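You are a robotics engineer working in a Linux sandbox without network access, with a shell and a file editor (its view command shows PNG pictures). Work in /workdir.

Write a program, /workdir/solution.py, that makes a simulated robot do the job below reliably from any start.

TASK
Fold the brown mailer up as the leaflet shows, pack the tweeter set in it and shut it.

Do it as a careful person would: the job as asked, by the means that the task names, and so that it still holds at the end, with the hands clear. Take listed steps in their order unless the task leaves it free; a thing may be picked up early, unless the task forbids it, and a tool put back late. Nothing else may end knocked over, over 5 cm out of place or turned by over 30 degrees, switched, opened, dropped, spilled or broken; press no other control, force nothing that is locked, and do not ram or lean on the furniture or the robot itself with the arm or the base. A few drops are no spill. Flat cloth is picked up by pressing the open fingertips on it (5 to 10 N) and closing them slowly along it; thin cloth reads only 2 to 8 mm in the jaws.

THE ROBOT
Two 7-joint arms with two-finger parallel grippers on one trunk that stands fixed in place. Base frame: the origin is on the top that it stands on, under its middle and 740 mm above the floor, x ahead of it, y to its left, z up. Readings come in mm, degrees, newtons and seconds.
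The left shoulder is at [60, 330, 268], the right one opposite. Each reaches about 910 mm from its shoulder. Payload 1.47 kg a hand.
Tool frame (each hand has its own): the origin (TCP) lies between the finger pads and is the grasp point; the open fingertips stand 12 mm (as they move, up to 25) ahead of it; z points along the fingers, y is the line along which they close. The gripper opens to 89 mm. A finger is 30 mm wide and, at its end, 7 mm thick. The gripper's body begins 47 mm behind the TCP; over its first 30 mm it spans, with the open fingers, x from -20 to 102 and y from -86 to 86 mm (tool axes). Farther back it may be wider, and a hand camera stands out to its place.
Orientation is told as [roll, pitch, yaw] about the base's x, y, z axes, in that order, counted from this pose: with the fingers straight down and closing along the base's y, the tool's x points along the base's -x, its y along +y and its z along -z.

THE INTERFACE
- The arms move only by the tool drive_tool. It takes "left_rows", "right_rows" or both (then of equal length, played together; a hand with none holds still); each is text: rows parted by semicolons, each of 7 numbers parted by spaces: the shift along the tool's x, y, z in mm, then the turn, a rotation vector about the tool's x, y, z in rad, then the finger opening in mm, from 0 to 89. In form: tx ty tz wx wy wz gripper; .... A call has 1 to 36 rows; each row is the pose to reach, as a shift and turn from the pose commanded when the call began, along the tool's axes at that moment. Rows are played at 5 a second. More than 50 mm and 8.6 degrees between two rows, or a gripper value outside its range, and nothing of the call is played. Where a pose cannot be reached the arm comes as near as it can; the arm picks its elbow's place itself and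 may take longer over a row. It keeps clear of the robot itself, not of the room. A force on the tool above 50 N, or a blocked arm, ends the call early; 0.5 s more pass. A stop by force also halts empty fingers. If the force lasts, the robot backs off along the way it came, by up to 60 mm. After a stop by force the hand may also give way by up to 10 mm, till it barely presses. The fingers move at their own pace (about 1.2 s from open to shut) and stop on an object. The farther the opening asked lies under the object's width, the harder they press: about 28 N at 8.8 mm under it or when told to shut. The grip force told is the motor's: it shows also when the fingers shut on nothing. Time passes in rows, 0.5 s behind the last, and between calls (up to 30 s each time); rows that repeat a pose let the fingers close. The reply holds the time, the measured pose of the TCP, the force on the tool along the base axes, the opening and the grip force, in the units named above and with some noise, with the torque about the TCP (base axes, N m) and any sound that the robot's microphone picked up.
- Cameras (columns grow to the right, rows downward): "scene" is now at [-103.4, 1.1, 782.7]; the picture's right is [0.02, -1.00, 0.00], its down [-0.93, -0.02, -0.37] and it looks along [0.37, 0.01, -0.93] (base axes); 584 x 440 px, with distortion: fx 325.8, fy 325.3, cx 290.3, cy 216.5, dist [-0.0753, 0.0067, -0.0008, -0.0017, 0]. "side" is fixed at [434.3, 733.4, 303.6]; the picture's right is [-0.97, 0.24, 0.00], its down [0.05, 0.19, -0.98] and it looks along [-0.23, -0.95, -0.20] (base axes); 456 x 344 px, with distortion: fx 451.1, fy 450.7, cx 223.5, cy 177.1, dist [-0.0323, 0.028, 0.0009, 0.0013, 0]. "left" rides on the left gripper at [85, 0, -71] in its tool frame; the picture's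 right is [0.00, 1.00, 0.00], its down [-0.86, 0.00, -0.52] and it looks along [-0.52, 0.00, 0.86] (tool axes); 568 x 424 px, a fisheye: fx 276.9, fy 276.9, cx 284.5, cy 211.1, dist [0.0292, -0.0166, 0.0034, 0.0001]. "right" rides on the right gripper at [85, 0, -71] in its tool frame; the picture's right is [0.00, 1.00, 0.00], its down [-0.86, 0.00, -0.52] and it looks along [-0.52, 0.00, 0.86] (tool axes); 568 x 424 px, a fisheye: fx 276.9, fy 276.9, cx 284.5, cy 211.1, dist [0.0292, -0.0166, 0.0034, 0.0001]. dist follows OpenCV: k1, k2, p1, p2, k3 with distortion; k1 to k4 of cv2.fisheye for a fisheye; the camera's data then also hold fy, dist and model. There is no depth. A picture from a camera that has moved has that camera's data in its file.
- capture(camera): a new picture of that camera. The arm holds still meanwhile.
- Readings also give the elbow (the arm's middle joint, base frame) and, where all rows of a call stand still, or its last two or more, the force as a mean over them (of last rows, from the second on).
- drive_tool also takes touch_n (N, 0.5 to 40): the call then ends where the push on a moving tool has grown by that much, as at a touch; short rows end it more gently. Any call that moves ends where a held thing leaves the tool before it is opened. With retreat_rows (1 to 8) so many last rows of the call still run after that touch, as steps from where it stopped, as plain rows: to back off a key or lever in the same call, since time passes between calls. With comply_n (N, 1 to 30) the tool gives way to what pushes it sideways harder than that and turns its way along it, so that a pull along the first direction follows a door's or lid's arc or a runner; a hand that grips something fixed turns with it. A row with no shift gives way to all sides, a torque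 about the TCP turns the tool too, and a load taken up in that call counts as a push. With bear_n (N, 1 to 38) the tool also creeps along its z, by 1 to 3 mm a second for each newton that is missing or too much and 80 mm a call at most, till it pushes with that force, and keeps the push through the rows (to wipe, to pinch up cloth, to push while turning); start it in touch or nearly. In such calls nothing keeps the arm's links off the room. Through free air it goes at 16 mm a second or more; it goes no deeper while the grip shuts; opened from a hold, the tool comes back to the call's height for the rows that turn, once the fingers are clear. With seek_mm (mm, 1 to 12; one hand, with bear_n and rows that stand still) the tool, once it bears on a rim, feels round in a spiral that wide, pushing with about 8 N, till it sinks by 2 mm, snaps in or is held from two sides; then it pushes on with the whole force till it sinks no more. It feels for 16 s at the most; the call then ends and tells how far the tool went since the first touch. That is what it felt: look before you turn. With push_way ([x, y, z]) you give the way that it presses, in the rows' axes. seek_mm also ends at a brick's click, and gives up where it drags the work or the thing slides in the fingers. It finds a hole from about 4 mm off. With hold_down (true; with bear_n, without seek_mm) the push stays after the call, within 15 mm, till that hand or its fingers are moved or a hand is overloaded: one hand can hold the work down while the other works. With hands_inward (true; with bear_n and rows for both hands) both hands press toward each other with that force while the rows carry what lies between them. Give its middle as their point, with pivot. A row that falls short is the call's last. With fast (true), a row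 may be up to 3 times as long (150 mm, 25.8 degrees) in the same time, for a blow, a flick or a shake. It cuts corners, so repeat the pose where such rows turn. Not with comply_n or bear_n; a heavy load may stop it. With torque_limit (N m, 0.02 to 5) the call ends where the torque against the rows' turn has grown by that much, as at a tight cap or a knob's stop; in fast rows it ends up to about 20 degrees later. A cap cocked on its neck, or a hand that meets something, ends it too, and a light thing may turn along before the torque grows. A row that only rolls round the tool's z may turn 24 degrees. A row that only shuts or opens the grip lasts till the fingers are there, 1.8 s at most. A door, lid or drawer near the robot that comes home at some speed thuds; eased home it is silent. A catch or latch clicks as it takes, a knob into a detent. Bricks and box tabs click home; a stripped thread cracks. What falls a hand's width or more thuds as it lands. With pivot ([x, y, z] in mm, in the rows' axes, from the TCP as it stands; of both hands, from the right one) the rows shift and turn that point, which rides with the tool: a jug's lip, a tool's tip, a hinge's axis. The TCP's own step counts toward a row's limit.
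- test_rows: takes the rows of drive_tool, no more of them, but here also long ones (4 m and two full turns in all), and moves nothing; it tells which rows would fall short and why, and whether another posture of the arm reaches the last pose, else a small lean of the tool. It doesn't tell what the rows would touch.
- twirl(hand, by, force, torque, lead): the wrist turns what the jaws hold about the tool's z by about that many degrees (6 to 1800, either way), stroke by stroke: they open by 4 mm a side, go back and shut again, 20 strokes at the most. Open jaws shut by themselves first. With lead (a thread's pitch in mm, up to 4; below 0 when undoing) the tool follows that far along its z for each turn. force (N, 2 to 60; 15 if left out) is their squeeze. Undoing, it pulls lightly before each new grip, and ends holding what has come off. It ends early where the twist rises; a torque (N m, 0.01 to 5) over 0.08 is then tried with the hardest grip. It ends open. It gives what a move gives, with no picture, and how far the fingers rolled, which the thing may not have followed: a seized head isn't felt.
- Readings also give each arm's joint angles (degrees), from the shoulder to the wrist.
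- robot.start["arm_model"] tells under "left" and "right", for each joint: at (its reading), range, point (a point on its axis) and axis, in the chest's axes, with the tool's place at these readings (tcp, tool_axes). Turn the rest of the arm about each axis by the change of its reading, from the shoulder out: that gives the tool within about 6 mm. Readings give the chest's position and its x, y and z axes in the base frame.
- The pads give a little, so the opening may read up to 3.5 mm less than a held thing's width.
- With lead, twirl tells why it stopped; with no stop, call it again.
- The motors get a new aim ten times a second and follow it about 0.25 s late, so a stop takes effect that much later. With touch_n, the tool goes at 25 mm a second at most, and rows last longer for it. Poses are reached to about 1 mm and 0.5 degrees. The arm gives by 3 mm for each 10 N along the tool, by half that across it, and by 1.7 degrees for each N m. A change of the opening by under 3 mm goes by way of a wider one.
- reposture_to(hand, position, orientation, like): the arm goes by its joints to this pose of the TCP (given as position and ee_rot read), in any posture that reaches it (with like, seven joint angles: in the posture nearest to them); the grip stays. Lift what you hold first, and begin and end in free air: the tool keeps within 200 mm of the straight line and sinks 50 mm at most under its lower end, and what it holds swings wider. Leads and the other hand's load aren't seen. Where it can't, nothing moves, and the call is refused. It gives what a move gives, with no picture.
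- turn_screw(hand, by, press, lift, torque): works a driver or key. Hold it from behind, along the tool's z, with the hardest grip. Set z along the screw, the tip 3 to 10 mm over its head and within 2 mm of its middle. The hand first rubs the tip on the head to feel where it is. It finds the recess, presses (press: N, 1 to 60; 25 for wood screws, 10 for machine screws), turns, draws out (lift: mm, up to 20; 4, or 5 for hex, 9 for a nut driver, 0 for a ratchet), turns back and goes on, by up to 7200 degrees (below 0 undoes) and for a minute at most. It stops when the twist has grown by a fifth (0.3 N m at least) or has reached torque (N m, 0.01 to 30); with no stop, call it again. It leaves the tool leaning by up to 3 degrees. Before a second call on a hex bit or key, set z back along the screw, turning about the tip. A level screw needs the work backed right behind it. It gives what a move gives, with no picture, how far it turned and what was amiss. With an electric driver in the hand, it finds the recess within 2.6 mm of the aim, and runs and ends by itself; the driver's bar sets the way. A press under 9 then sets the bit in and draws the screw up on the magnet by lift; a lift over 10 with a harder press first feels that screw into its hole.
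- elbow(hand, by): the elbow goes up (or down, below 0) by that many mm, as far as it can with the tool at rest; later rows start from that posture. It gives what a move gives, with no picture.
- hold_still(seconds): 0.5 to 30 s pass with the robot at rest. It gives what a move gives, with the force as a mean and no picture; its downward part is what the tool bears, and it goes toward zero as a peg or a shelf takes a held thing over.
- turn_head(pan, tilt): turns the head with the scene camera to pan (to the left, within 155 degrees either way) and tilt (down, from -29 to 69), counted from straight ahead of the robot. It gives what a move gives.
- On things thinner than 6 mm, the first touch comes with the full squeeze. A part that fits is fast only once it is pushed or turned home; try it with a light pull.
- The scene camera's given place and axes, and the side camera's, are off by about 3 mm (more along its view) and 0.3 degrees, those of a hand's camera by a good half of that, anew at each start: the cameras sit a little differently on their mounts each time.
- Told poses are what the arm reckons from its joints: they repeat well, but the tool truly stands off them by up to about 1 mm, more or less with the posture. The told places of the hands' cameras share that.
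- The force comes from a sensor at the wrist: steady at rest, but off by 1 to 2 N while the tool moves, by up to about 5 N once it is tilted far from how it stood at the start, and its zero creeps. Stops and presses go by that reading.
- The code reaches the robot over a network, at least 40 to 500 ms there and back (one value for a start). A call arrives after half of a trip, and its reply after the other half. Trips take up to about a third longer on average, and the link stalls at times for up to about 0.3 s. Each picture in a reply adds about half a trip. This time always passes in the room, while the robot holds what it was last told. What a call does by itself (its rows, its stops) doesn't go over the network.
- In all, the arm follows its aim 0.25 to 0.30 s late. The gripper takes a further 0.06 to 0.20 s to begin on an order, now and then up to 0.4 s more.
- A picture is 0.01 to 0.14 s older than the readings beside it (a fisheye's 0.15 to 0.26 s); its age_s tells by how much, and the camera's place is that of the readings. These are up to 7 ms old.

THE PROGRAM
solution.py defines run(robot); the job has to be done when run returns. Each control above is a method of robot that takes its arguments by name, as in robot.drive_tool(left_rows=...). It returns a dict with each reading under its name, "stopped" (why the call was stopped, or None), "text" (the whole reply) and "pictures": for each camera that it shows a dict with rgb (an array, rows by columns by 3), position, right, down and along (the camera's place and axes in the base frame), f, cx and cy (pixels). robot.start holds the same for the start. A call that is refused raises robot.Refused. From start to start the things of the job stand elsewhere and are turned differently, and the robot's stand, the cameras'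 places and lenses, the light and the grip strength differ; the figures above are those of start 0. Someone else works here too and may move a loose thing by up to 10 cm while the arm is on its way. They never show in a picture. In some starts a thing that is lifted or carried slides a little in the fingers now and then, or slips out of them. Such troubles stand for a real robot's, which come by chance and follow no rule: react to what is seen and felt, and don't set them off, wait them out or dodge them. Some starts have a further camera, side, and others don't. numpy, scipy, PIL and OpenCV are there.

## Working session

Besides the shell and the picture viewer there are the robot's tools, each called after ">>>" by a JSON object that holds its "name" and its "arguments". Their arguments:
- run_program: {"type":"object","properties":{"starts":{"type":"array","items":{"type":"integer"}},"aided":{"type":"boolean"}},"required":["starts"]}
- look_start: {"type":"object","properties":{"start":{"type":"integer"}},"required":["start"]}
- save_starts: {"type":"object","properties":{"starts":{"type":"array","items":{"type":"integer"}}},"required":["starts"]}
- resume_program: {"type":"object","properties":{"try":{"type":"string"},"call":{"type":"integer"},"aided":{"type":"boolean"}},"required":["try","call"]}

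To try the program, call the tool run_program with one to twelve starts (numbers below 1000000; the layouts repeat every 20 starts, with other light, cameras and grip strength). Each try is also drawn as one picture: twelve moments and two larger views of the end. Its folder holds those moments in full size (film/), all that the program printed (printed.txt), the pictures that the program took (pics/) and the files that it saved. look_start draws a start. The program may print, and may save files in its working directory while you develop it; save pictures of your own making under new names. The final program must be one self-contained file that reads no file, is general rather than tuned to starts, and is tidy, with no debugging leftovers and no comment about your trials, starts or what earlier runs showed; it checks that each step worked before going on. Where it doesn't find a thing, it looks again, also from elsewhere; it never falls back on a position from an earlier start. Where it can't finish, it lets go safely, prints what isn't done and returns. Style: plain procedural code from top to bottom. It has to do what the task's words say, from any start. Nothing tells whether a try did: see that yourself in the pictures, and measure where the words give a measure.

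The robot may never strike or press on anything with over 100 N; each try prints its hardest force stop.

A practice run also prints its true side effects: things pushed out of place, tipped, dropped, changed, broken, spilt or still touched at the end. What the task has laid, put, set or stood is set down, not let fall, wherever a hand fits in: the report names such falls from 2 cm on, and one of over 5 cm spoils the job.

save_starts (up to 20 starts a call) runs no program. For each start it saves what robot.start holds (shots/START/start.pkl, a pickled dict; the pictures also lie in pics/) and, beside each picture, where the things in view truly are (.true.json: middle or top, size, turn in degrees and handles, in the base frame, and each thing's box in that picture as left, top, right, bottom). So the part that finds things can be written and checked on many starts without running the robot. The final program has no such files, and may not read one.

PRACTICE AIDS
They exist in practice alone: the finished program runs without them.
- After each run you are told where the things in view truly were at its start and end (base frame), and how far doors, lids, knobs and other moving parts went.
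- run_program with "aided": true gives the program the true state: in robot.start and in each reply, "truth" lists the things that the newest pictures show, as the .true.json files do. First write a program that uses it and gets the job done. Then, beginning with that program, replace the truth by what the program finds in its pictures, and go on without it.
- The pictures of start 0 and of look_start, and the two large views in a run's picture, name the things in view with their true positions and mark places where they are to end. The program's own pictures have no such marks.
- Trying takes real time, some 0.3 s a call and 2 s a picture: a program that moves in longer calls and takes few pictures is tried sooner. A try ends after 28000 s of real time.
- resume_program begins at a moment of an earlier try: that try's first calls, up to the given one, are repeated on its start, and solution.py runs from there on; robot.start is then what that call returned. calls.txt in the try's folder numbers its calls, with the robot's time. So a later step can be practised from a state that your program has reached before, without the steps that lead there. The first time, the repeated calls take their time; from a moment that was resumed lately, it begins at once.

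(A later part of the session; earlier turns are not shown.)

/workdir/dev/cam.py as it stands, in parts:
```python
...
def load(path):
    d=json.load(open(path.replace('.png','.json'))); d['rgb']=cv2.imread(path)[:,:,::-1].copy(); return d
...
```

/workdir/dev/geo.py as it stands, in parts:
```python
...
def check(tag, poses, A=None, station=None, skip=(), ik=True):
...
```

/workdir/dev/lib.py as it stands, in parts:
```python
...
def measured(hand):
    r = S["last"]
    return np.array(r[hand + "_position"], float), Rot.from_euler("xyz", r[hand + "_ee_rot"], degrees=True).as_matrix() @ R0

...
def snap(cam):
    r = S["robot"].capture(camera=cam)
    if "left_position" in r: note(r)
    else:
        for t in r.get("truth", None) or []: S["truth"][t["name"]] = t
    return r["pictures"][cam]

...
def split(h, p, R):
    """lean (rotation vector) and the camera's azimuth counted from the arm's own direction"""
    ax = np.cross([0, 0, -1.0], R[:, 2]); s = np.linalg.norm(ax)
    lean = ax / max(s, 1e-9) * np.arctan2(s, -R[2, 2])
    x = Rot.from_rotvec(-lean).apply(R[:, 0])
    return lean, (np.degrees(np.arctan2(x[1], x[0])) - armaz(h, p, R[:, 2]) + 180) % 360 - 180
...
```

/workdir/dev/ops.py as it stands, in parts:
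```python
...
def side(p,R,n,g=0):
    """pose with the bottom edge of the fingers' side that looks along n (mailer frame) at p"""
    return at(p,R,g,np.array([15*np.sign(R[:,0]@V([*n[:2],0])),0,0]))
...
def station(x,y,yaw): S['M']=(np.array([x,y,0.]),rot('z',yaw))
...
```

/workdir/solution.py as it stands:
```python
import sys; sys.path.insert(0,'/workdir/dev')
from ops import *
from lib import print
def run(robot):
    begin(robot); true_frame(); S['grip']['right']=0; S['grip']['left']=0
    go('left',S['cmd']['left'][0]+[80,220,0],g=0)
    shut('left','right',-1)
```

View /workdir/v.png

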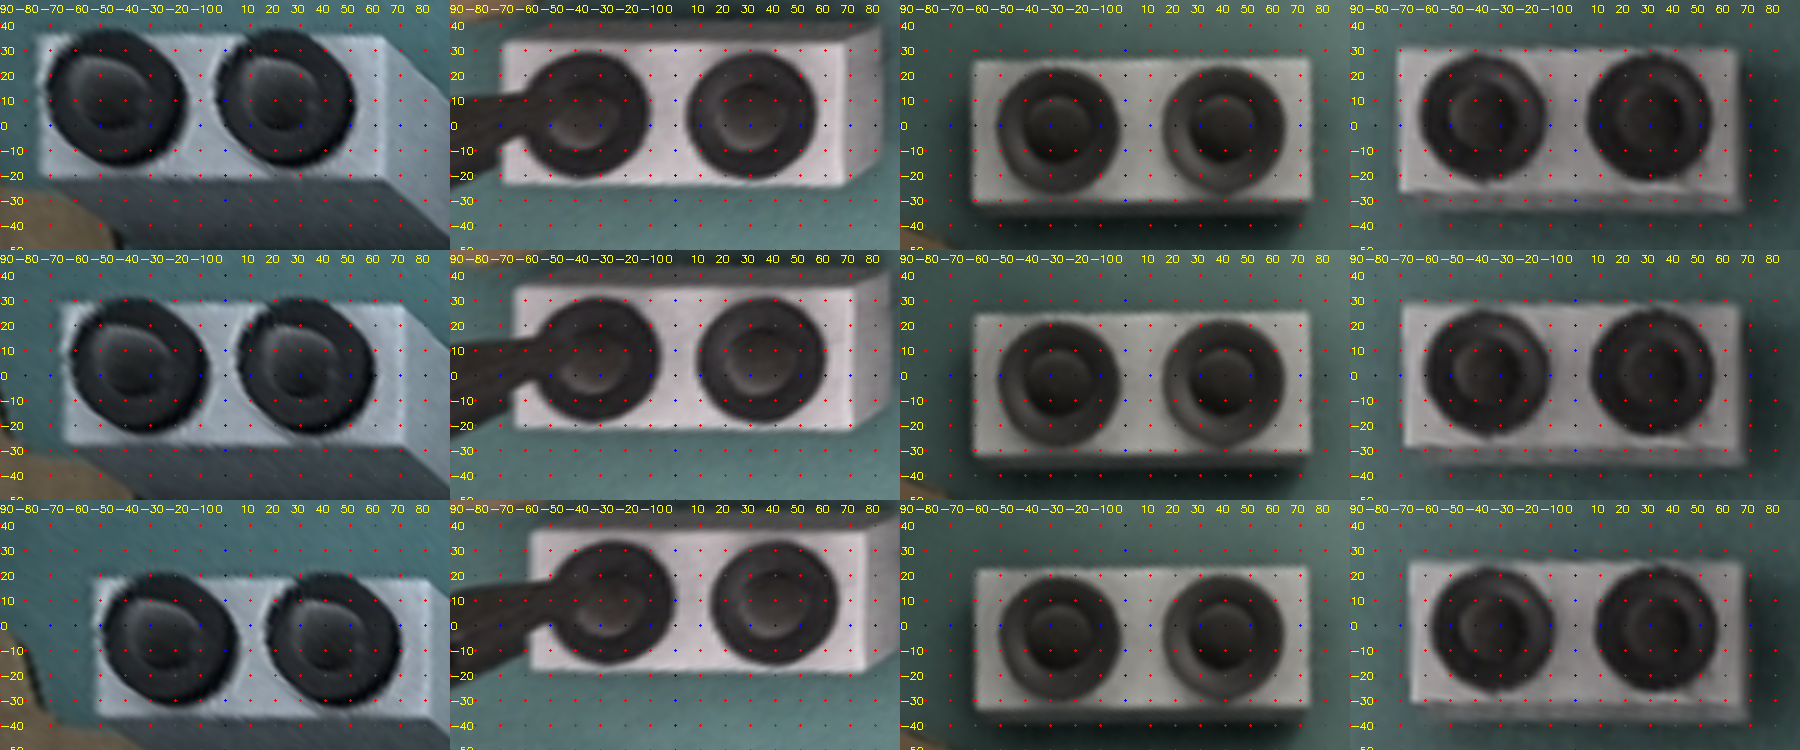

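```bash
cd /workdir; cat > dev/p1.py <<'E'
"""Fold the mailer, pack the tweeter set in it and shut it.

Units are mm, degrees and newtons. The mailer's frame has its origin under the middle of the base panel,
x to the right, y toward the lid and z up; s = +1 or -1 names its right or left side.
A pose is (TCP position, tool axes, finger opening) in the robot's base frame; None keeps that part.
"""
import itertools

import cv2
import numpy as np
from scipy.spatial.transform import Rotation

HANDS = ("left", "right")
OTHER = {"left": "right", "right": "left"}
SIDE = {"left": 1, "right": -1}
UP = np.array([0.0, 0.0, 1.0])
STRAIGHT_DOWN = np.diag([-1.0, 1.0, -1.0])
TRAVEL_Z = 272  # the TCP clears the upright lid at this height

# Places (x, y, yaw) of the mailer at which both arms reach the work.
FLAT_STATION = np.array([208.0, -145.0, 0.0])
SIDE_STATION = {1: np.array([230.0, 50.0, -90.0]), -1: np.array([230.0, -50.0, -90.0])}

# The robot's own posts as (x, y, radius, height), and a hand as balls (x, y, z, radius) in its tool frame.
POSTS = np.array([[0, 0, 50, 62], [45, 0, 30, 92], [-15, 0, 25, 900], [60, 330, 63, 20], [60, -330, 63, 20],
                  [60, 330, 52, 330], [60, -330, 52, 330]], float)
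SHUT_HAND = np.array([[0, 0, 10, 17], [0, 0, -25, 30], [0, 0, -70, 52], [0, 0, -135, 52], [0, 0, -200, 45],
                      [93, 0, -82, 24]], float)
OPEN_HAND = np.vstack([SHUT_HAND, [[0, y * s, z, r] for s in (1, -1) for y, z, r in ((46, 0, 15), (68, -50, 22))]])


def rectangle(x0, x1, y0, y1):
    return [(x0, y0), (x1, y0), (x1, y1), (x0, y1)]


def blank_panels():
    """The die-cut blank: name -> (parent, point on the crease, axis of the crease, outline)."""
    flap = [(82.5, 219.2), (82.5, 248), (77, 260), (65, 265)]
    panels = {
        "base": (None, None, None, rectangle(-98.3, 98.3, -56.5, 56.5)),
        "front": ("base", (0, -56.5, 0), (-1, 0, 0), rectangle(-95, 95, -109.7, -56.5)),
        "back": ("base", (0, 56.5, 0), (1, 0, 0), rectangle(-95, 95, 56.5, 109.3)),
        "lid": ("back", (0, 109.3, 0), (1, 0, 0), rectangle(-87, 87, 109.3, 219.2)),
        "flap": ("lid", (0, 219.2, 0), (1, 0, 0), flap + [(-x, y) for x, y in reversed(flap)]),
    }
    ear = [(95, 58), (147.5, 58), (147.5, 90), (124, 104), (95, 106)]
    for s in (1, -1):
        for name, parent, crease, outline in (
                ("front ear", "front", 95, [(x, -y) for x, y in ear]),
                ("back ear", "back", 95, ear),
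                ("outer", "base", 98.3, rectangle(98.3, 151.3, -56, 56)),
                ("top", ("outer", s), 151.3, rectangle(151.3, 158, -53.5, 53.5)),
                ("inner", ("top", s), 158, [(158, -53), (208.5, -50.5), (208.5, 50.5), (158, 53)]),
                ("wing", "lid", 87, [(87, 111), (100, 116), (122, 138), (132, 158), (132, 196), (87, 215)])):
            panels[name, s] = (parent, (s * crease, 0, 0), (0, -s, 0), [(s * x, y) for x, y in outline])
    return panels


def rim_points(outline):
    """Points along an outline, and the outline's direction at each."""
    corners = np.array([(x, y, 0.0) for x, y in outline])
    points, ways = [], []
    for a, b in zip(corners, np.roll(corners, -1, axis=0)):
        length = np.linalg.norm(b - a)
        shares = np.linspace(0.02, 0.98, int(length / 7) + 2)
        points += [a + (b - a) * u for u in shares]
        ways += [(b - a) / length] * len(shares)
    return np.array(points), np.array(ways)


PANELS = blank_panels()
RIMS = {name: rim_points(panel[3]) for name, panel in PANELS.items()}
RIM_ENDS = np.cumsum([len(points) for points, _ in RIMS.values()])[:-1]
HINGES = [name for name in PANELS if name != "base"]
PLACE = ["x", "y", "yaw"]

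BOT = {}    # the robot, its last readings, and what each hand was last told
MODEL = {}  # the mailer's place and hinge angles, and the corrections of the hand cameras' mounts
ROOM = {}   # what is known of the table and of the tweeter set


class Mishap(Exception):
    """A step went wrong and may be tried again."""


class Unfinished(Exception):
    """A step could not be done."""


# ---------------------------------------------------------------- geometry

def rot(axis, angle):
    axis = np.eye(3)["xyz".index(axis)] if isinstance(axis, str) else np.asarray(axis, float)
    return cv2.Rodrigues(axis * np.radians(angle))[0]


def cos(angle):
    return np.cos(np.radians(angle))


def sin(angle):
    return np.sin(np.radians(angle))


def wrap(angle):
    return (angle + 180) % 360 - 180


def turn_between(a, b):
    return Rotation.from_matrix(a.T @ b).as_rotvec()


def blend(a, b, share):
    return a @ cv2.Rodrigues(turn_between(a, b) * share)[0]


def axes(z, x):
    """Tool axes with the fingers along z and the camera toward x."""
    z = np.asarray(z, float) / np.linalg.norm(z)
    x = np.asarray(x, float) - z * (z @ x)
    x /= np.linalg.norm(x)
    return np.column_stack([x, np.cross(z, x), z])


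def upright(camera, lean=(0, 0)):
    """Tool axes with the fingers down, the camera toward (x, y) and the wrist leaning toward +x and +y."""
    return axes([*-np.tan(np.radians(lean)), -1], [*camera, 0])


def reach_of(opening):
    """How far the fingertips stand ahead of the TCP at this opening."""
    return np.sqrt(55 ** 2 - (opening / 2 - 9) ** 2) - 30


def place():
    return np.array([MODEL[key] for key in PLACE])


def world_way(way):
    return rot("z", MODEL["yaw"]) @ np.asarray(way, float)


def local_way(way):
    return rot("z", -MODEL["yaw"]) @ np.asarray(way, float)


def local_point(point):
    return local_way(np.subtract(point, [MODEL["x"], MODEL["y"], 0]))


def at(point, tool, opening=0, spot=(0, 0, 0), frame=None):
    """The pose that puts the fingertips' middle (or a spot beside it) on a point of the mailer or another frame."""
    x, y, yaw = place() if frame is None else frame
    turn = rot("z", yaw)
    return turn @ (point - tool @ (np.array([0, 0, reach_of(opening)]) + spot)) + [x, y, 0], turn @ tool, opening


def side_at(point, tool, way):
    """The pose that puts the lower edge of the shut fingers' narrow side, the one facing way, on a point."""
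    return at(point, tool, 0, (15 * np.sign(tool[:2, 0] @ way), 0, 0))


def moved(pose, way):
    return pose[0] + world_way(way), pose[1], pose[2]


def in_frames(points, frames):
    """The base frame's x and y of points that ride in each of many frames (x, y, yaw)."""
    c, s = cos(frames[..., 2:]), sin(frames[..., 2:])
    return (frames[..., :1] + c * points[:, 0] - s * points[:, 1],
            frames[..., 1:2] + s * points[:, 0] + c * points[:, 1])


# ---------------------------------------------------------------- moving

def measured(hand):
    reading = BOT["reading"]
    turn = Rotation.from_euler("xyz", reading[hand + "_ee_rot"], degrees=True).as_matrix()
    return np.array(reading[hand + "_position"], float), turn @ STRAIGHT_DOWN


def width(hand):
    return BOT["reading"][hand + "_grip_width"]


def fingertips(hand):
    position, tool = measured(hand)
    return local_point(position + tool[:, 2] * reach_of(width(hand)))


def force(hand):
    return local_way(BOT["reading"][hand + "_wrist_force"])


def aim(hand):
    return BOT["aim"][hand]


def set_aim(hand, position, tool):
    BOT["aim"][hand] = (position, tool, aim(hand)[2])


def wait(seconds):
    BOT["reading"] = BOT["robot"].hold_still(seconds=seconds)


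def in_steps(ways, mm, deg):
    """Cut the hands' ways into rows that run together and keep within the step sizes."""
    now = {hand: aim(hand) for hand in ways}
    rows = {hand: [] for hand in ways}
    for poses in zip(*ways.values()):
        goal = {hand: tuple(old if new is None else new for old, new in zip(now[hand], pose))
                for hand, pose in zip(ways, poses)}
        count = max(max(np.linalg.norm(goal[hand][0] - now[hand][0]) / mm,
                        np.degrees(np.linalg.norm(turn_between(now[hand][1], goal[hand][1]))) / deg)
                    for hand in ways)
        count = max(1, int(np.ceil(count - 1e-6)))
        for hand in ways:
            (p, tool, g), (q, end, h) = now[hand], goal[hand]
            rows[hand] += [(p + (q - p) * u, blend(tool, end, u), g + (h - g) * u)
                           for u in np.arange(1, count + 1) / count]
        now = goal
    return rows


def rows_text(hand, rows):
    origin, frame, _ = aim(hand)
    return "; ".join("%.2f %.2f %.2f %.5f %.5f %.5f %.1f" % (*frame.T @ (p - origin), *turn_between(frame, tool), g)
                     for p, tool, g in rows)


def nearest_on(line, position):
    """The index of the row that a stopped hand was heading for, and the pose on its line where it stands."""
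    best = None
    for index, (a, b) in enumerate(zip(line, line[1:])):
        step = b[0] - a[0]
        share = np.clip((position - a[0]) @ step / (step @ step + 1e-9), 0, 1)
        miss = np.linalg.norm(a[0] + step * share - position)
        if best is None or miss < best[0]:
            best = (miss, index, (a[0] + step * share, blend(a[1], b[1], share), b[2]))
    return best[1:]


def drive(ways, mm=40, deg=8, loaded=False, **options):
    """Move hands through lists of poses together. Tells whether a touch (touch_n) ended the move."""
    rows = in_steps(ways, mm, deg)
    while left := min(len(way) for way in rows.values()):
        count = min([left, 36] + [index for hand in rows for index, row in enumerate(rows[hand][:36])
                                  if np.linalg.norm(turn_between(aim(hand)[1], row[1])) > 2.8])
        reply = BOT["robot"].drive_tool(**{hand + "_rows": rows_text(hand, rows[hand][:count]) for hand in rows},
                                        **options)
        BOT["reading"] = reply
        stop = reply["stopped"]
        if not stop:
            for hand in rows:
                BOT["aim"][hand] = rows[hand][count - 1]
                if hand + " hand out of reach" in reply["text"]:
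                    short = np.linalg.norm(measured(hand)[0] - aim(hand)[0])
                    if short > 2:
                        set_aim(hand, *measured(hand))
                    if short > 6:
                        raise Mishap("the %s hand fell %.0f mm short" % (hand, short))
        else:
            touched = "as much as was asked" in stop
            done = 0
            for hand in rows:
                index, BOT["aim"][hand] = nearest_on([aim(hand)] + rows[hand][:count], measured(hand)[0])
                done = max(done, index)
                if not touched:
                    set_aim(hand, *measured(hand))
            if touched:
                return True
            if loaded or "held thing left" not in stop:
                raise Mishap(stop.split(";")[0])
            count = min(done + 1, left - 1)
        rows = in_steps({hand: rows[hand][count:] for hand in rows}, 48, 8.5)
    return False


def go(hand, *poses, **options):
    return drive({hand: poses}, **options)


def shift(hand, way, **options):
    return go(hand, moved(aim(hand), way), **options)


def grip(hand, opening):
    go(hand, (None, None, opening))


def settle(hand):
    """Let a free hand come to rest and count further rows from where it stands."""
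    go(hand, (None, None, None))
    set_aim(hand, *measured(hand))


def flight(hand, pose):
    """Poses from the hand's aim to a pose, rolling the way round that keeps the camera off the arm's own base."""
    def heading(position, fingers):
        wrist = position - 247 * fingers
        return np.degrees(np.arctan2(wrist[1] - 330 * SIDE[hand], wrist[0] - 60))

    def lean_and_roll(position, tool):
        axis = np.cross(-UP, tool[:, 2])
        lean = axis / max(np.linalg.norm(axis), 1e-9) * np.arccos(np.clip(-tool[2, 2], -1, 1))
        camera = cv2.Rodrigues(-lean)[0] @ tool[:, 0]
        return lean, wrap(np.degrees(np.arctan2(camera[1], camera[0])) - heading(position, tool[:, 2]))

    start = aim(hand)
    (lean0, roll0), (lean1, roll1) = lean_and_roll(*start[:2]), lean_and_roll(*pose[:2])
    count = int(abs(roll1 - roll0) / 30) + 1
    poses = []
    for u in np.arange(1, count + 1) / count:
        position = start[0] + (pose[0] - start[0]) * u
        lean = cv2.Rodrigues(lean0 + (lean1 - lean0) * u)[0]
        camera = roll0 + (roll1 - roll0) * u + heading(position, -lean[:, 2])
        poses.append((position, lean @ upright((cos(camera), sin(camera))), pose[2]))
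    return poses


def rise(hand, height=TRAVEL_Z):
    if aim(hand)[0][2] < height - 5:
        shift(hand, UP * (height - aim(hand)[0][2]))


def travel(hand, pose, height=TRAVEL_Z):
    """Go up, across and down to a pose."""
    rise(hand, height)
    go(hand, *flight(hand, (np.r_[pose[0][:2], max(height, pose[0][2])], *pose[1:])), pose)
    settle(hand)


def bear(hand, newtons, rows=6, aside=(0, 0, 0)):
    """Press straight down, and keep pressing after the call."""
    position, tool, opening = aim(hand)
    position = position + world_way(aside)
    BOT["reading"] = BOT["robot"].drive_tool(
        **{hand + "_rows": rows_text(hand, [(position, tool, opening)] * rows)},
        bear_n=newtons, hold_down=True, push_way=[float(v) for v in tool.T @ -UP])
    set_aim(hand, np.r_[position[:2], measured(hand)[0][2] - 0.3 * newtons], tool)
    BOT["holder"] = hand


def reposture(hand, pose, roll):
    """Go to a pose by the joints, into the posture with the elbow straight above the arm's line."""
    position, tool, _ = pose
    BOT["reading"] = BOT["robot"].reposture_to(
        hand=hand, position=[float(v) for v in position], like=[23, -35, 0, 143, 0, 72, roll],
        orientation=[float(v) for v in Rotation.from_matrix(tool @ STRAIGHT_DOWN).as_euler("xyz", degrees=True)])
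    set_aim(hand, *measured(hand))


def rest(hand):
    """Take a hand to its place above the table, from where its camera sees the work."""
    pose = (np.array([275.0, 220 * SIDE[hand], 280]), upright((-1, 0)), 0)
    if np.linalg.norm(aim(hand)[0] - pose[0]) > 5:
        travel(hand, pose)


def release(hand):
    """Take a hand straight up off the work, letting go of what it pinches."""
    if aim(hand)[0][2] > TRAVEL_Z - 5:
        return
    if width(hand) > 1.5 and aim(hand)[2] < width(hand) - 1.5:
        grip(hand, min(89, width(hand) + 28))
    shift(hand, UP * 25, mm=10)
    settle(hand)
    rise(hand)
    if BOT["holder"] == hand:
        BOT["holder"] = None


def withdraw():
    """Bring both hands to rest: the one that holds the mailer down lets go last."""
    for hand in sorted(HANDS, key=lambda hand: hand == BOT["holder"]):
        release(hand)
    for hand in sorted(HANDS, key=lambda hand: -aim(hand)[0][1] * SIDE[hand]):
        rest(hand)


E
cat > dev/p2.py <<'E'
# ---------------------------------------------------------------- seeing

def project(view, points, model=MODEL):
    """Pixels of base frame points in a hand's fisheye picture."""
    mount = np.array([model["mount", view["hand"], index] for index in range(6)])
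    turn = cv2.Rodrigues(np.radians(mount[3:]))[0] @ np.array([view["right"], view["down"], view["along"]])
    x, y, z = np.moveaxis((points - np.asarray(view["position"])) @ turn.T + mount[:3], -1, 0)
    radius = np.hypot(x, y) + 1e-9
    angle = np.minimum(np.arctan2(radius, z), 1.6)
    scale = angle * np.polyval([*view["dist"][3::-1], 1], angle ** 2) / radius
    return np.stack([x * scale * view["f"] + view["cx"], y * scale * view["fy"] + view["cy"]], -1)


def sample(image, pixels):
    pixels = pixels.astype(np.float32)
    return cv2.remap(image, pixels[..., 0], pixels[..., 1], cv2.INTER_LINEAR)


def read_view(picture, hand, other_pose):
    """Sort a picture's pixels into card, table and other background; the hands count as none of them."""
    rgb = cv2.GaussianBlur(picture["rgb"].astype(np.float32), (0, 0), 0.8)
    rows, columns = rgb.shape[:2]
    gripper_white = rgb[-14:, 2 * columns // 5:3 * columns // 5].mean((0, 1))
    rgb *= gripper_white.mean() / gripper_white
    total = rgb.sum(2)
    view = dict(picture, hand=hand, red=rgb[..., 0].copy(), brown=(rgb[..., 0] - rgb[..., 2]) / (total + 30))
    unhidden = np.ones((rows, columns), np.uint8)
    unhidden[-55:] = 0
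    for x, y, z, radius in np.vstack([SHUT_HAND[2:], [[0, 0, -100, 55], [0, 0, -260, 60]]]):
        centre = other_pose[0] + other_pose[1] @ [x, y, z]
        distance = np.linalg.norm(centre - view["position"])
        cv2.circle(unhidden, [int(v) for v in project(view, centre)], int(1.2 * view["f"] * radius / distance), 0, -1)
    card = view["brown"] > 0.06
    table = (rgb[..., 1] - rgb[..., 0]) / (total + 30) > 0.04
    light = (total > 0.9 * np.median(total[table | card])) & (unhidden > 0) & ~card
    view["table"] = table.astype(np.float32)
    view["known"] = (unhidden & (total > 15)).astype(np.float32)
    view["behind"] = (table | light).astype(np.float32)
    view["vote"] = card - view["behind"]
    return view


def capture(hand):
    return read_view(BOT["robot"].capture(camera=hand)["pictures"][hand], hand, measured(OTHER[hand]))


def rim(model):
    """Points on the panels' rims on both faces of the card, and points a little further along the rims."""
    frames = {"base": (rot("z", model["yaw"]), np.array([model["x"], model["y"], 1.5]))}
    for name in HINGES:
        parent, crease, axis, _ = PANELS[name]
        (turn, origin), fold = frames[parent], rot(axis, model[name])
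        frames[name] = (turn @ fold, origin + turn @ (crease - fold @ crease))
    return np.concatenate([np.array([points + 1.5 * UP, points - 1.5 * UP, points + 1.5 * UP + ways])
                           @ frames[name][0].T + frames[name][1] for name, (points, ways) in RIMS.items()], axis=1)


def silhouette(view, pixels):
    mask = np.zeros(view["vote"].shape, np.uint8)
    for face in np.round(pixels[:2] * 16).astype(np.int32):
        for outline in np.split(face, RIM_ENDS):
            cv2.fillPoly(mask, [outline], 1, shift=4)
    return mask


def overlap(views, model):
    points = rim(model)[:2]
    return sum(view["vote"][silhouette(view, project(view, points, model)) > 0].sum() for view in views)


def search(views, spread):
    """Move the model step by step to where its silhouette covers the most card and the least background."""
    start = dict(MODEL)

    def merit(model):
        return overlap(views, model) - 40 * sum(((model[key] - start[key]) / size) ** 2 for key, size in spread.items())

    best = merit(MODEL)
    for share in (1, 0.5, 1, 0.25, 0.5, 0.12):
        for key, size in spread.items():
            for step in (size * share, -size * share):
                while abs(step) > 0.7 and (trial := merit({**MODEL, key: MODEL[key] + step})) > best:
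                    MODEL[key] += step
                    best = trial


def edge_marks(view, reach):
    """For the rim points on the silhouette: (face, index, outward normal, the card's edge nearby), and their count."""
    pixels = project(view, rim(MODEL))
    mask = cv2.morphologyEx(silhouette(view, pixels), cv2.MORPH_CLOSE, np.ones((3, 3))).astype(np.float32)
    normal = (pixels[2] - pixels[0])[:, ::-1] * [1, -1]
    normal /= np.linalg.norm(normal, axis=1, keepdims=True) + 1e-9

    def across(image, origin, distances):
        return sample(image, origin[:, None] + normal[:, None] * np.asarray(distances)[:, None])

    sides = across(mask, (pixels[0] + pixels[1]) / 2, [-3, 3])
    normal[sides[:, 1] > sides[:, 0]] *= -1
    face = (((pixels[1] - pixels[0]) * normal).sum(1) > 0).astype(int)
    index = np.arange(len(face))
    origin = pixels[face, index]
    inside, near, far = across(mask, origin, [-2, 1.8, 4.5]).T
    in_sight = np.abs(across(view["vote"], origin, [-3, 3])).min(1) > 0.5
    outermost = (inside > 0.5) & (near < 0.5) & (far < 0.5) & in_sight
    offsets = np.arange(-reach, reach + 0.1, 0.25)
    drop = across(view["brown"], origin, offsets - 1) - across(view["brown"], origin, offsets + 1)
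    drop *= (across(view["vote"], origin, offsets - 2) > 0.5) & (across(view["behind"], origin, offsets + 2) > 0.5)
    offset = offsets[np.argmax(drop * (1 - 0.2 * np.abs(offsets) / reach), axis=1)]
    found = outermost & (drop.max(1) > 0.03)
    return (face[found], index[found], normal[found], (origin + normal * offset[:, None])[found]), outermost.sum()


def refine(views, spread, start):
    """Fit the model to the card's edges. Tells the share of the silhouette in sight that then lies on an edge."""
    keys, sizes = list(spread), np.array(list(spread.values()), float)
    for reach in (7, 5, 3, 3):
        marks, counts = zip(*(edge_marks(view, reach) for view in views))

        def misses(model):
            points = rim(model)
            return np.concatenate([((project(view, points[face, index], model) - edge) * normal).sum(1)
                                   for view, (face, index, normal, edge) in zip(views, marks)])

        miss = misses(MODEL)
        slopes = np.column_stack([(misses({**MODEL, key: MODEL[key] + 0.05}) - miss) / 0.05 for key in keys])
        astray = np.array([MODEL[key] - start[key] for key in keys])
        step = np.zeros(len(keys))
        for _ in range(5):
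            weighted = slopes.T / (1 + ((miss + slopes @ step) / (reach / 4)) ** 2)
            step = -np.linalg.solve(weighted @ slopes + np.diag(4 / sizes ** 2), weighted @ miss + 4 * astray / sizes ** 2)
        for key, change in zip(keys, step):
            MODEL[key] += change
    return (np.abs(miss + slopes @ step) < 1.5).sum() / max(sum(counts), 60)


def table_grid(step, height=0):
    """Points above the table, with x along the columns and y along the rows."""
    return np.stack(np.meshgrid(np.arange(-200, 600, step), np.arange(-560, 560, step), [height]), -1)[:, :, 0]


def find_blank(views):
    """Search the whole table for the flat blank."""
    grid = table_grid(5)
    votes = np.pad(sum(sample(view["vote"], project(view, grid)) for view in views).clip(-1, 1), 56)
    best = (-np.inf,)
    for yaw in range(-180, 180, 4):
        shape = np.zeros((113, 113), np.float32)
        for *_, outline in PANELS.values():
            cv2.fillPoly(shape, [np.round(outline @ rot("z", yaw)[:2, :2].T / 5 + 56).astype(np.int32)], 1)
        _, score, _, (column, row) = cv2.minMaxLoc(cv2.matchTemplate(votes, shape, cv2.TM_CCORR))
        best = max(best, (score, *grid[row, column, :2], yaw))
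    MODEL.update(zip(PLACE, map(float, best[1:])))
    return refine(views, {"x": 10, "y": 10, "yaw": 4}, dict(MODEL))


def look(hands=HANDS, expect=None, shifted=6):
    """Take pictures and bring the model up to date. expect: hinge -> (angle, doubt) for those that were moved."""
    views = [capture(hand) for hand in hands]
    spread = {"x": shifted, "y": shifted, "yaw": shifted / 3}
    spread.update({name: 3 for name in HINGES if abs(MODEL[name]) > 1})
    for name, (angle, doubt) in (expect or {}).items():
        MODEL[name], spread[name] = angle, doubt
    start = dict(MODEL)
    search(views, {key: size for key, size in spread.items() if size > 4 or key in PLACE})
    if refine(views, spread, start) < 0.6:
        MODEL.update(start)
        spread.update({key: 3 * size for key, size in spread.items()}, x=40, y=40, yaw=12)
        search(views, spread)
        refine(views, spread, start)
    return views


def note_table(views):
    """Map what stands on the table, apart from the robot's own posts."""
    grid = table_grid(10)
    for view in views:
        pixels = project(view, grid)
        ROOM["table"] |= sample(view["table"], pixels) > 0.5
        ROOM["free"] |= ROOM["table"] | (sample(view["vote"], pixels) > 0.5)
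        ROOM["seen"] |= sample(view["known"], pixels) > 0.5
    table = grid[cv2.erode(ROOM["table"].astype(np.uint8), np.ones((3, 3))) > 0]
    taken = (grid >= table.min(0)).all(2) & (grid <= table.max(0)).all(2) & ROOM["seen"] & ~ROOM["free"]
    for x, y, radius, _ in POSTS:
        taken &= np.hypot(grid[..., 0] - x, grid[..., 1] - y) > radius + 25
    ROOM["taken"] = cv2.morphologyEx(taken.astype(np.uint8), cv2.MORPH_OPEN, np.ones((3, 3))) > 0


def map_at(name, x, y):
    rows, columns = ROOM[name].shape
    return ROOM[name][np.clip(np.round(y / 10 + 56).astype(int), 0, rows - 1),
                      np.clip(np.round(x / 10 + 20).astype(int), 0, columns - 1)]


def match_tweeter(views, centre, size, step, yaws, height):
    """The best match of the tweeter set's face (white, with two black discs) as (score, x, y, yaw)."""
    x, y = np.meshgrid(np.arange(-72, 72.1, step), np.arange(-33, 33.1, step))
    face = np.where((np.abs(x) < 67.5) & (np.abs(y) < 28.5), 1, 0.35) * (np.hypot(np.abs(x) - 33, y) > 24.5)
    best = (-1.0, 0, 0, 0)
    for yaw in yaws:
        ticks = np.arange(-size - 72, size + 72, step)
        grid = np.stack(np.meshgrid(ticks, ticks, [height]), -1)[:, :, 0] @ rot("z", yaw).T + [*centre, 0]
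        for view in views:
            scores = cv2.matchTemplate(np.sqrt(sample(view["red"], project(view, grid)) + 5),
                                       face.astype(np.float32), cv2.TM_CCOEFF_NORMED)
            _, score, _, (column, row) = cv2.minMaxLoc(scores)
            spot = grid[row, column] + rot("z", yaw) @ [72, 33, 0]
            best = max(best, (score, spot[0], spot[1], yaw))
    return best


def find_tweeter(views, centre=(160, 0), size=460, height=30):
    """The tweeter set's place (x, y, yaw) within size of a centre, or None."""
    _, x, y, yaw = match_tweeter(views, centre, size, 3, range(-90, 90, 8), height)
    score, x, y, yaw = match_tweeter(views, (x, y), 10, 1, range(yaw - 7, yaw + 8), height)
    return np.array([x, y, yaw]) if score > 0.72 else None


E
cat > dev/p3.py <<'E'
# ---------------------------------------------------------------- setting the things out

def survey():
    """Find the blank and the tweeter set, and map the table; further views follow where one is missing."""
    lookout = {hand: (np.array([300.0, 220 * SIDE[hand], 300]), upright((1, 0), (12, 0)), 89) for hand in HANDS}
    for hand in sorted(HANDS, key=lambda hand: -aim(hand)[0][1] * SIDE[hand]):
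        reposture(hand, lookout[hand], 23)
    drive({hand: [lookout[hand]] * 2 for hand in HANDS})
    views = [capture(hand) for hand in HANDS]
    for y, camera in ((220, (-1, 0)), (130, (0.5, -1)), (330, (0.5, 1))):
        for hand in HANDS:
            mirror = np.array([1, SIDE[hand]])
            travel(hand, (np.array([310.0, y * SIDE[hand], 300]), upright(camera * mirror), 89))
        views += [capture(hand) for hand in HANDS]
        ROOM["tweeter"] = find_tweeter(views)
        if ROOM["tweeter"] is not None and find_blank(views) > 0.5:
            note_table(views)
            return
    raise Unfinished("the mailer or the tweeter set was not found")


def elbow_room(hand, pose, frames, balls):
    """How much room a hand has, in a pose that rides in each of many frames; below 0 it doesn't fit."""
    position, tool, _ = pose
    centres = position + np.vstack([balls[:, :3], [0, 0, -247], [100, 0, -247]]) @ tool.T
    x, y = in_frames(centres, frames)
    outward = np.stack([x[..., -2] - 60, y[..., -2] - 330 * SIDE[hand]])
    camera = np.stack([x[..., -1] - x[..., -2], y[..., -1] - y[..., -2]])
    distance = np.linalg.norm(outward, axis=0)
    roll = np.degrees(np.arccos(np.clip((outward * camera).sum(0) / distance / np.linalg.norm(camera, axis=0), -1, 1)))
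    room = np.minimum(distance - 205, 155 - roll)
    for post_x, post_y, radius, height in POSTS:
        low = np.flatnonzero(centres[:-2, 2] - balls[:, 3] < height)
        room = np.minimum(room, (np.hypot(x[..., low] - post_x, y[..., low] - post_y) - balls[low, 3]).min(-1) - radius - 8)
    return room


def tweeter_grasp(hand, start, goals):
    """The most comfortable hold that takes the tweeter set from start to one of the goals: (point, tool, goal)."""
    options = []
    for goal, camera, lean, offset in itertools.product(goals, (1, -1), (0, 12, -12, 24, -24, 34, -34), (0, 20, -20)):
        point, tool = np.array([offset, 0, 9 + 15 * abs(sin(lean))]), upright((camera, 0), (lean, 0))
        room = elbow_room(hand, at(point, tool, 57, frame=(0, 0, 0)), np.array([start, goal]), OPEN_HAND).min()
        options.append((min(room, 10) * 3 - abs(lean) / 3 - abs(offset) / 2 - abs(wrap(goal[2] - start[2])) / 60,
                        point, tool, goal))
    return max(options, key=lambda option: option[0])[1:]


def take_tweeter(hand, goals):
    """Grip the tweeter set, after a last look from just above it. Gives the hold as (point, tool, goal)."""
    for _ in range(4):
        start = ROOM["tweeter"]
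        point, tool, goal = tweeter_grasp(hand, start, goals)
        hover = at(point + 75 * UP, tool, 57, frame=start)[:2] + (89,)
        travel(hand, hover, TRAVEL_Z if np.linalg.norm(hover[0] - aim(hand)[0]) > 130 else hover[0][2])
        seen = find_tweeter([capture(hand)], start[:2], 130)
        if seen is None:
            raise Mishap("the tweeter set is out of sight")
        seen[2] = start[2] + wrap(2 * (seen[2] - start[2])) / 2
        ROOM["tweeter"] = seen
        if np.linalg.norm(seen - start) < 10:
            break
    low = at(point, tool, 57, frame=seen)[:2] + (89,)
    go(hand, moved(low, 36 * UP))
    if go(hand, low, mm=5, touch_n=6):
        raise Mishap("the fingers came down on the tweeter set")
    grip(hand, 40)
    if not 50 < width(hand) < 61:
        raise Mishap("the fingers missed the tweeter set")
    return point, tool, goal


def set_down(hand, pose, opening):
    """Lower the held tweeter set till it stands, and let go."""
    go(hand, moved(pose, 7 * UP), mm=15, loaded=True)
    if width(hand) < 50:
        raise Mishap("the tweeter set slipped out")
    go(hand, moved(pose, -5 * UP), mm=2, touch_n=4, loaded=True)
    grip(hand, opening)
    shift(hand, 60 * UP, mm=20)


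def parking_places(hand):
    """Places for the tweeter set on a hand's side, clear of the work and of other things."""
    outline = np.array(list(itertools.product(range(-75, 76, 25), (-40, 0, 40))))
    places = np.array([(x, y * SIDE[hand], 0.0) for y in (340, 370, 400) for x in (225, 205, 250)])
    best = places[np.argmax(map_at("table", *in_frames(outline, places)).mean(1).round(1))]
    return [best, best + [0, 0, 180]]


def park_tweeter():
    """Move the tweeter set out of the way, just above the table."""
    hand = ROOM["packer"]
    point, tool, goal = take_tweeter(hand, parking_places(hand))
    shift(hand, 10 * UP, mm=5, loaded=True)
    pose = at(point, tool, 57, frame=goal)[:2] + (40,)
    go(hand, *flight(hand, moved(pose, 10 * UP)), mm=20, deg=6, loaded=True)
    set_down(hand, pose, 85)
    ROOM["tweeter"] = goal


def tweeter_parked():
    x, y, yaw = ROOM["tweeter"]
    return y * SIDE[ROOM["packer"]] - 68 * abs(sin(yaw)) > 318 and 190 < x < 270


def check_tweeter(views=None):
    """Find the tweeter set again, near its last place or else anywhere."""
    for turn in range(2):
        views = views if views and not turn else [capture(hand) for hand in HANDS]
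        for centre, size in ((ROOM["tweeter"][:2], 130), ((160, 0), 460)):
            seen = find_tweeter(views, centre, size)
            if seen is not None:
                ROOM["tweeter"] = seen
                return
        for hand in HANDS:
            travel(hand, (np.array([290.0, 240 * SIDE[hand], 300]), upright((1, 0), (8, 0)), 89))
    raise Unfinished("the tweeter set was lost from sight")


# Pairs of opposite edges at which two hands can take the flat blank between them.
CLAMPS = [((x, y), (-x, y)) for x, y in ((208.5, 0), (147.5, -76), (147.5, 76), (132, 177))] \
    + [((x, 265), (x, -109.7)) for x in (45, -45)]


def clamp_pose(edge, normal, stance, gap, height, frame):
    """The pose with a shut finger's broad face gap away from the blank's edge."""
    camera, lean_along, lean_in = stance
    along = np.array([-normal[1], normal[0]])
    tool = upright(along * camera, along * lean_along - normal * lean_in)
    spot = np.array([-15 * np.sign(tool[2, 0]) * (abs(lean_along) > 1), -7 * np.sign(tool[:2, 1] @ normal), 0])
    return at(np.array([*(edge + normal * gap), height]), tool, 0, spot, frame)


def best_clamp(starts, ends, banned):
    """For each straight move of the blank, the comfort of its best clamp, and that clamp."""
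    frames = starts[:, None] + (ends - starts)[:, None] * np.linspace(0, 1, 7)[:, None]
    stances = list(itertools.product((1, -1), (0, 14, -14, 27, -27), (3, 16, 28)))
    comfort, clamps = np.full(len(frames), -np.inf), [None] * len(frames)
    for edges in [pair[::order] for pair in CLAMPS for order in (1, -1)]:
        x, y = in_frames(np.array(edges), frames)
        score = np.where((y[..., 0] - y[..., 1] > 60).all(1) & ~map_at("taken", x, y).any((1, 2)), 0, -np.inf)
        if edges in banned or score.max() < 0:
            continue
        chosen = []
        for hand, edge, opposite in zip(HANDS, edges, edges[::-1]):
            normal = np.sign(np.subtract(edge, opposite))
            room = np.array([elbow_room(hand, clamp_pose(edge, normal, stance, 6, 1, (0, 0, 0)), frames, SHUT_HAND).min(1)
                             for stance in stances])
            ease = np.where(room > 0, np.minimum(room, 20), -np.inf) - [[abs(a) / 2 + b / 3] for _, a, b in stances]
            score = score + ease.max(0)
            chosen.append([(edge, normal, stances[index]) for index in ease.argmax(0)])
        for index in np.flatnonzero(score > comfort):
            comfort[index], clamps[index] = score[index], (chosen[0][index], chosen[1][index])
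    outline = np.vstack([points[::4] for points, _ in RIMS.values()])
    swept = map_at("taken", *in_frames(outline, frames)).sum(2)
    return comfort - 4 * np.maximum(0, swept.max(1) - swept[:, 0]), clamps


def plan_clamp(banned):
    """The next move of the blank toward its station, straight there or by way of a stop: (clamp, end)."""
    start = place()
    way = FLAT_STATION - start
    stops = np.array([start + way * [u, u, v] + [dx, dy, 0] for u in (1, 0.6, 0.2) for v in (1, 0.8, 0.6, 0.45, 0.3, 0)
                      for dx in (0, 45, -45, -100) for dy in (0, 55, -55)])
    first, clamps = best_clamp(np.array([start] * len(stops)), stops, banned)
    second, _ = best_clamp(stops, np.array([FLAT_STATION] * len(stops)), ())
    left = np.linalg.norm((stops - FLAT_STATION) * [1, 1, 4], axis=1)
    merit = first + np.where(left < 1, 60, np.maximum(second - left / 20, -100 - left / 2))
    if not np.isfinite(merit.max()):
        raise Unfinished("no two edges of the blank are within reach")
    return clamps[merit.argmax()], stops[merit.argmax()]


def within_reach(ways):
    text = BOT["robot"].test_rows(**{hand + "_rows": rows_text(hand, way) for hand, way in ways.items()})["text"]
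    return "short by" not in text


def slide_blank():
    """Take the flat blank between two fingers, one of each hand, and slide it toward its station."""
    banned = []
    while True:
        clamp, end = plan_clamp(banned)
        start = place()

        def poses(steps):
            return {hand: [clamp_pose(*hold, gap, height, start + (end - start) * share) for gap, height, share in steps]
                    for hand, hold in zip(HANDS, clamp)}

        for hand, (pose,) in poses([(9, 110, 0)]).items():
            travel(hand, pose, 190)
        if within_reach(poses([(9, 1, 0)] + [(0, 1, u) for u in np.linspace(0, 1, 8)])):
            break
        banned.append(tuple(edge for edge, _, _ in clamp))
        withdraw()
    drive(poses([(9, 9, 0)]))
    for hand in HANDS:
        settle(hand)
    if drive(poses([(9, 0.8, 0)]), mm=3, touch_n=6):
        raise Mishap("a finger came down on the blank")
    drive(poses([(-2, 0.8, 0)]), mm=2.5)
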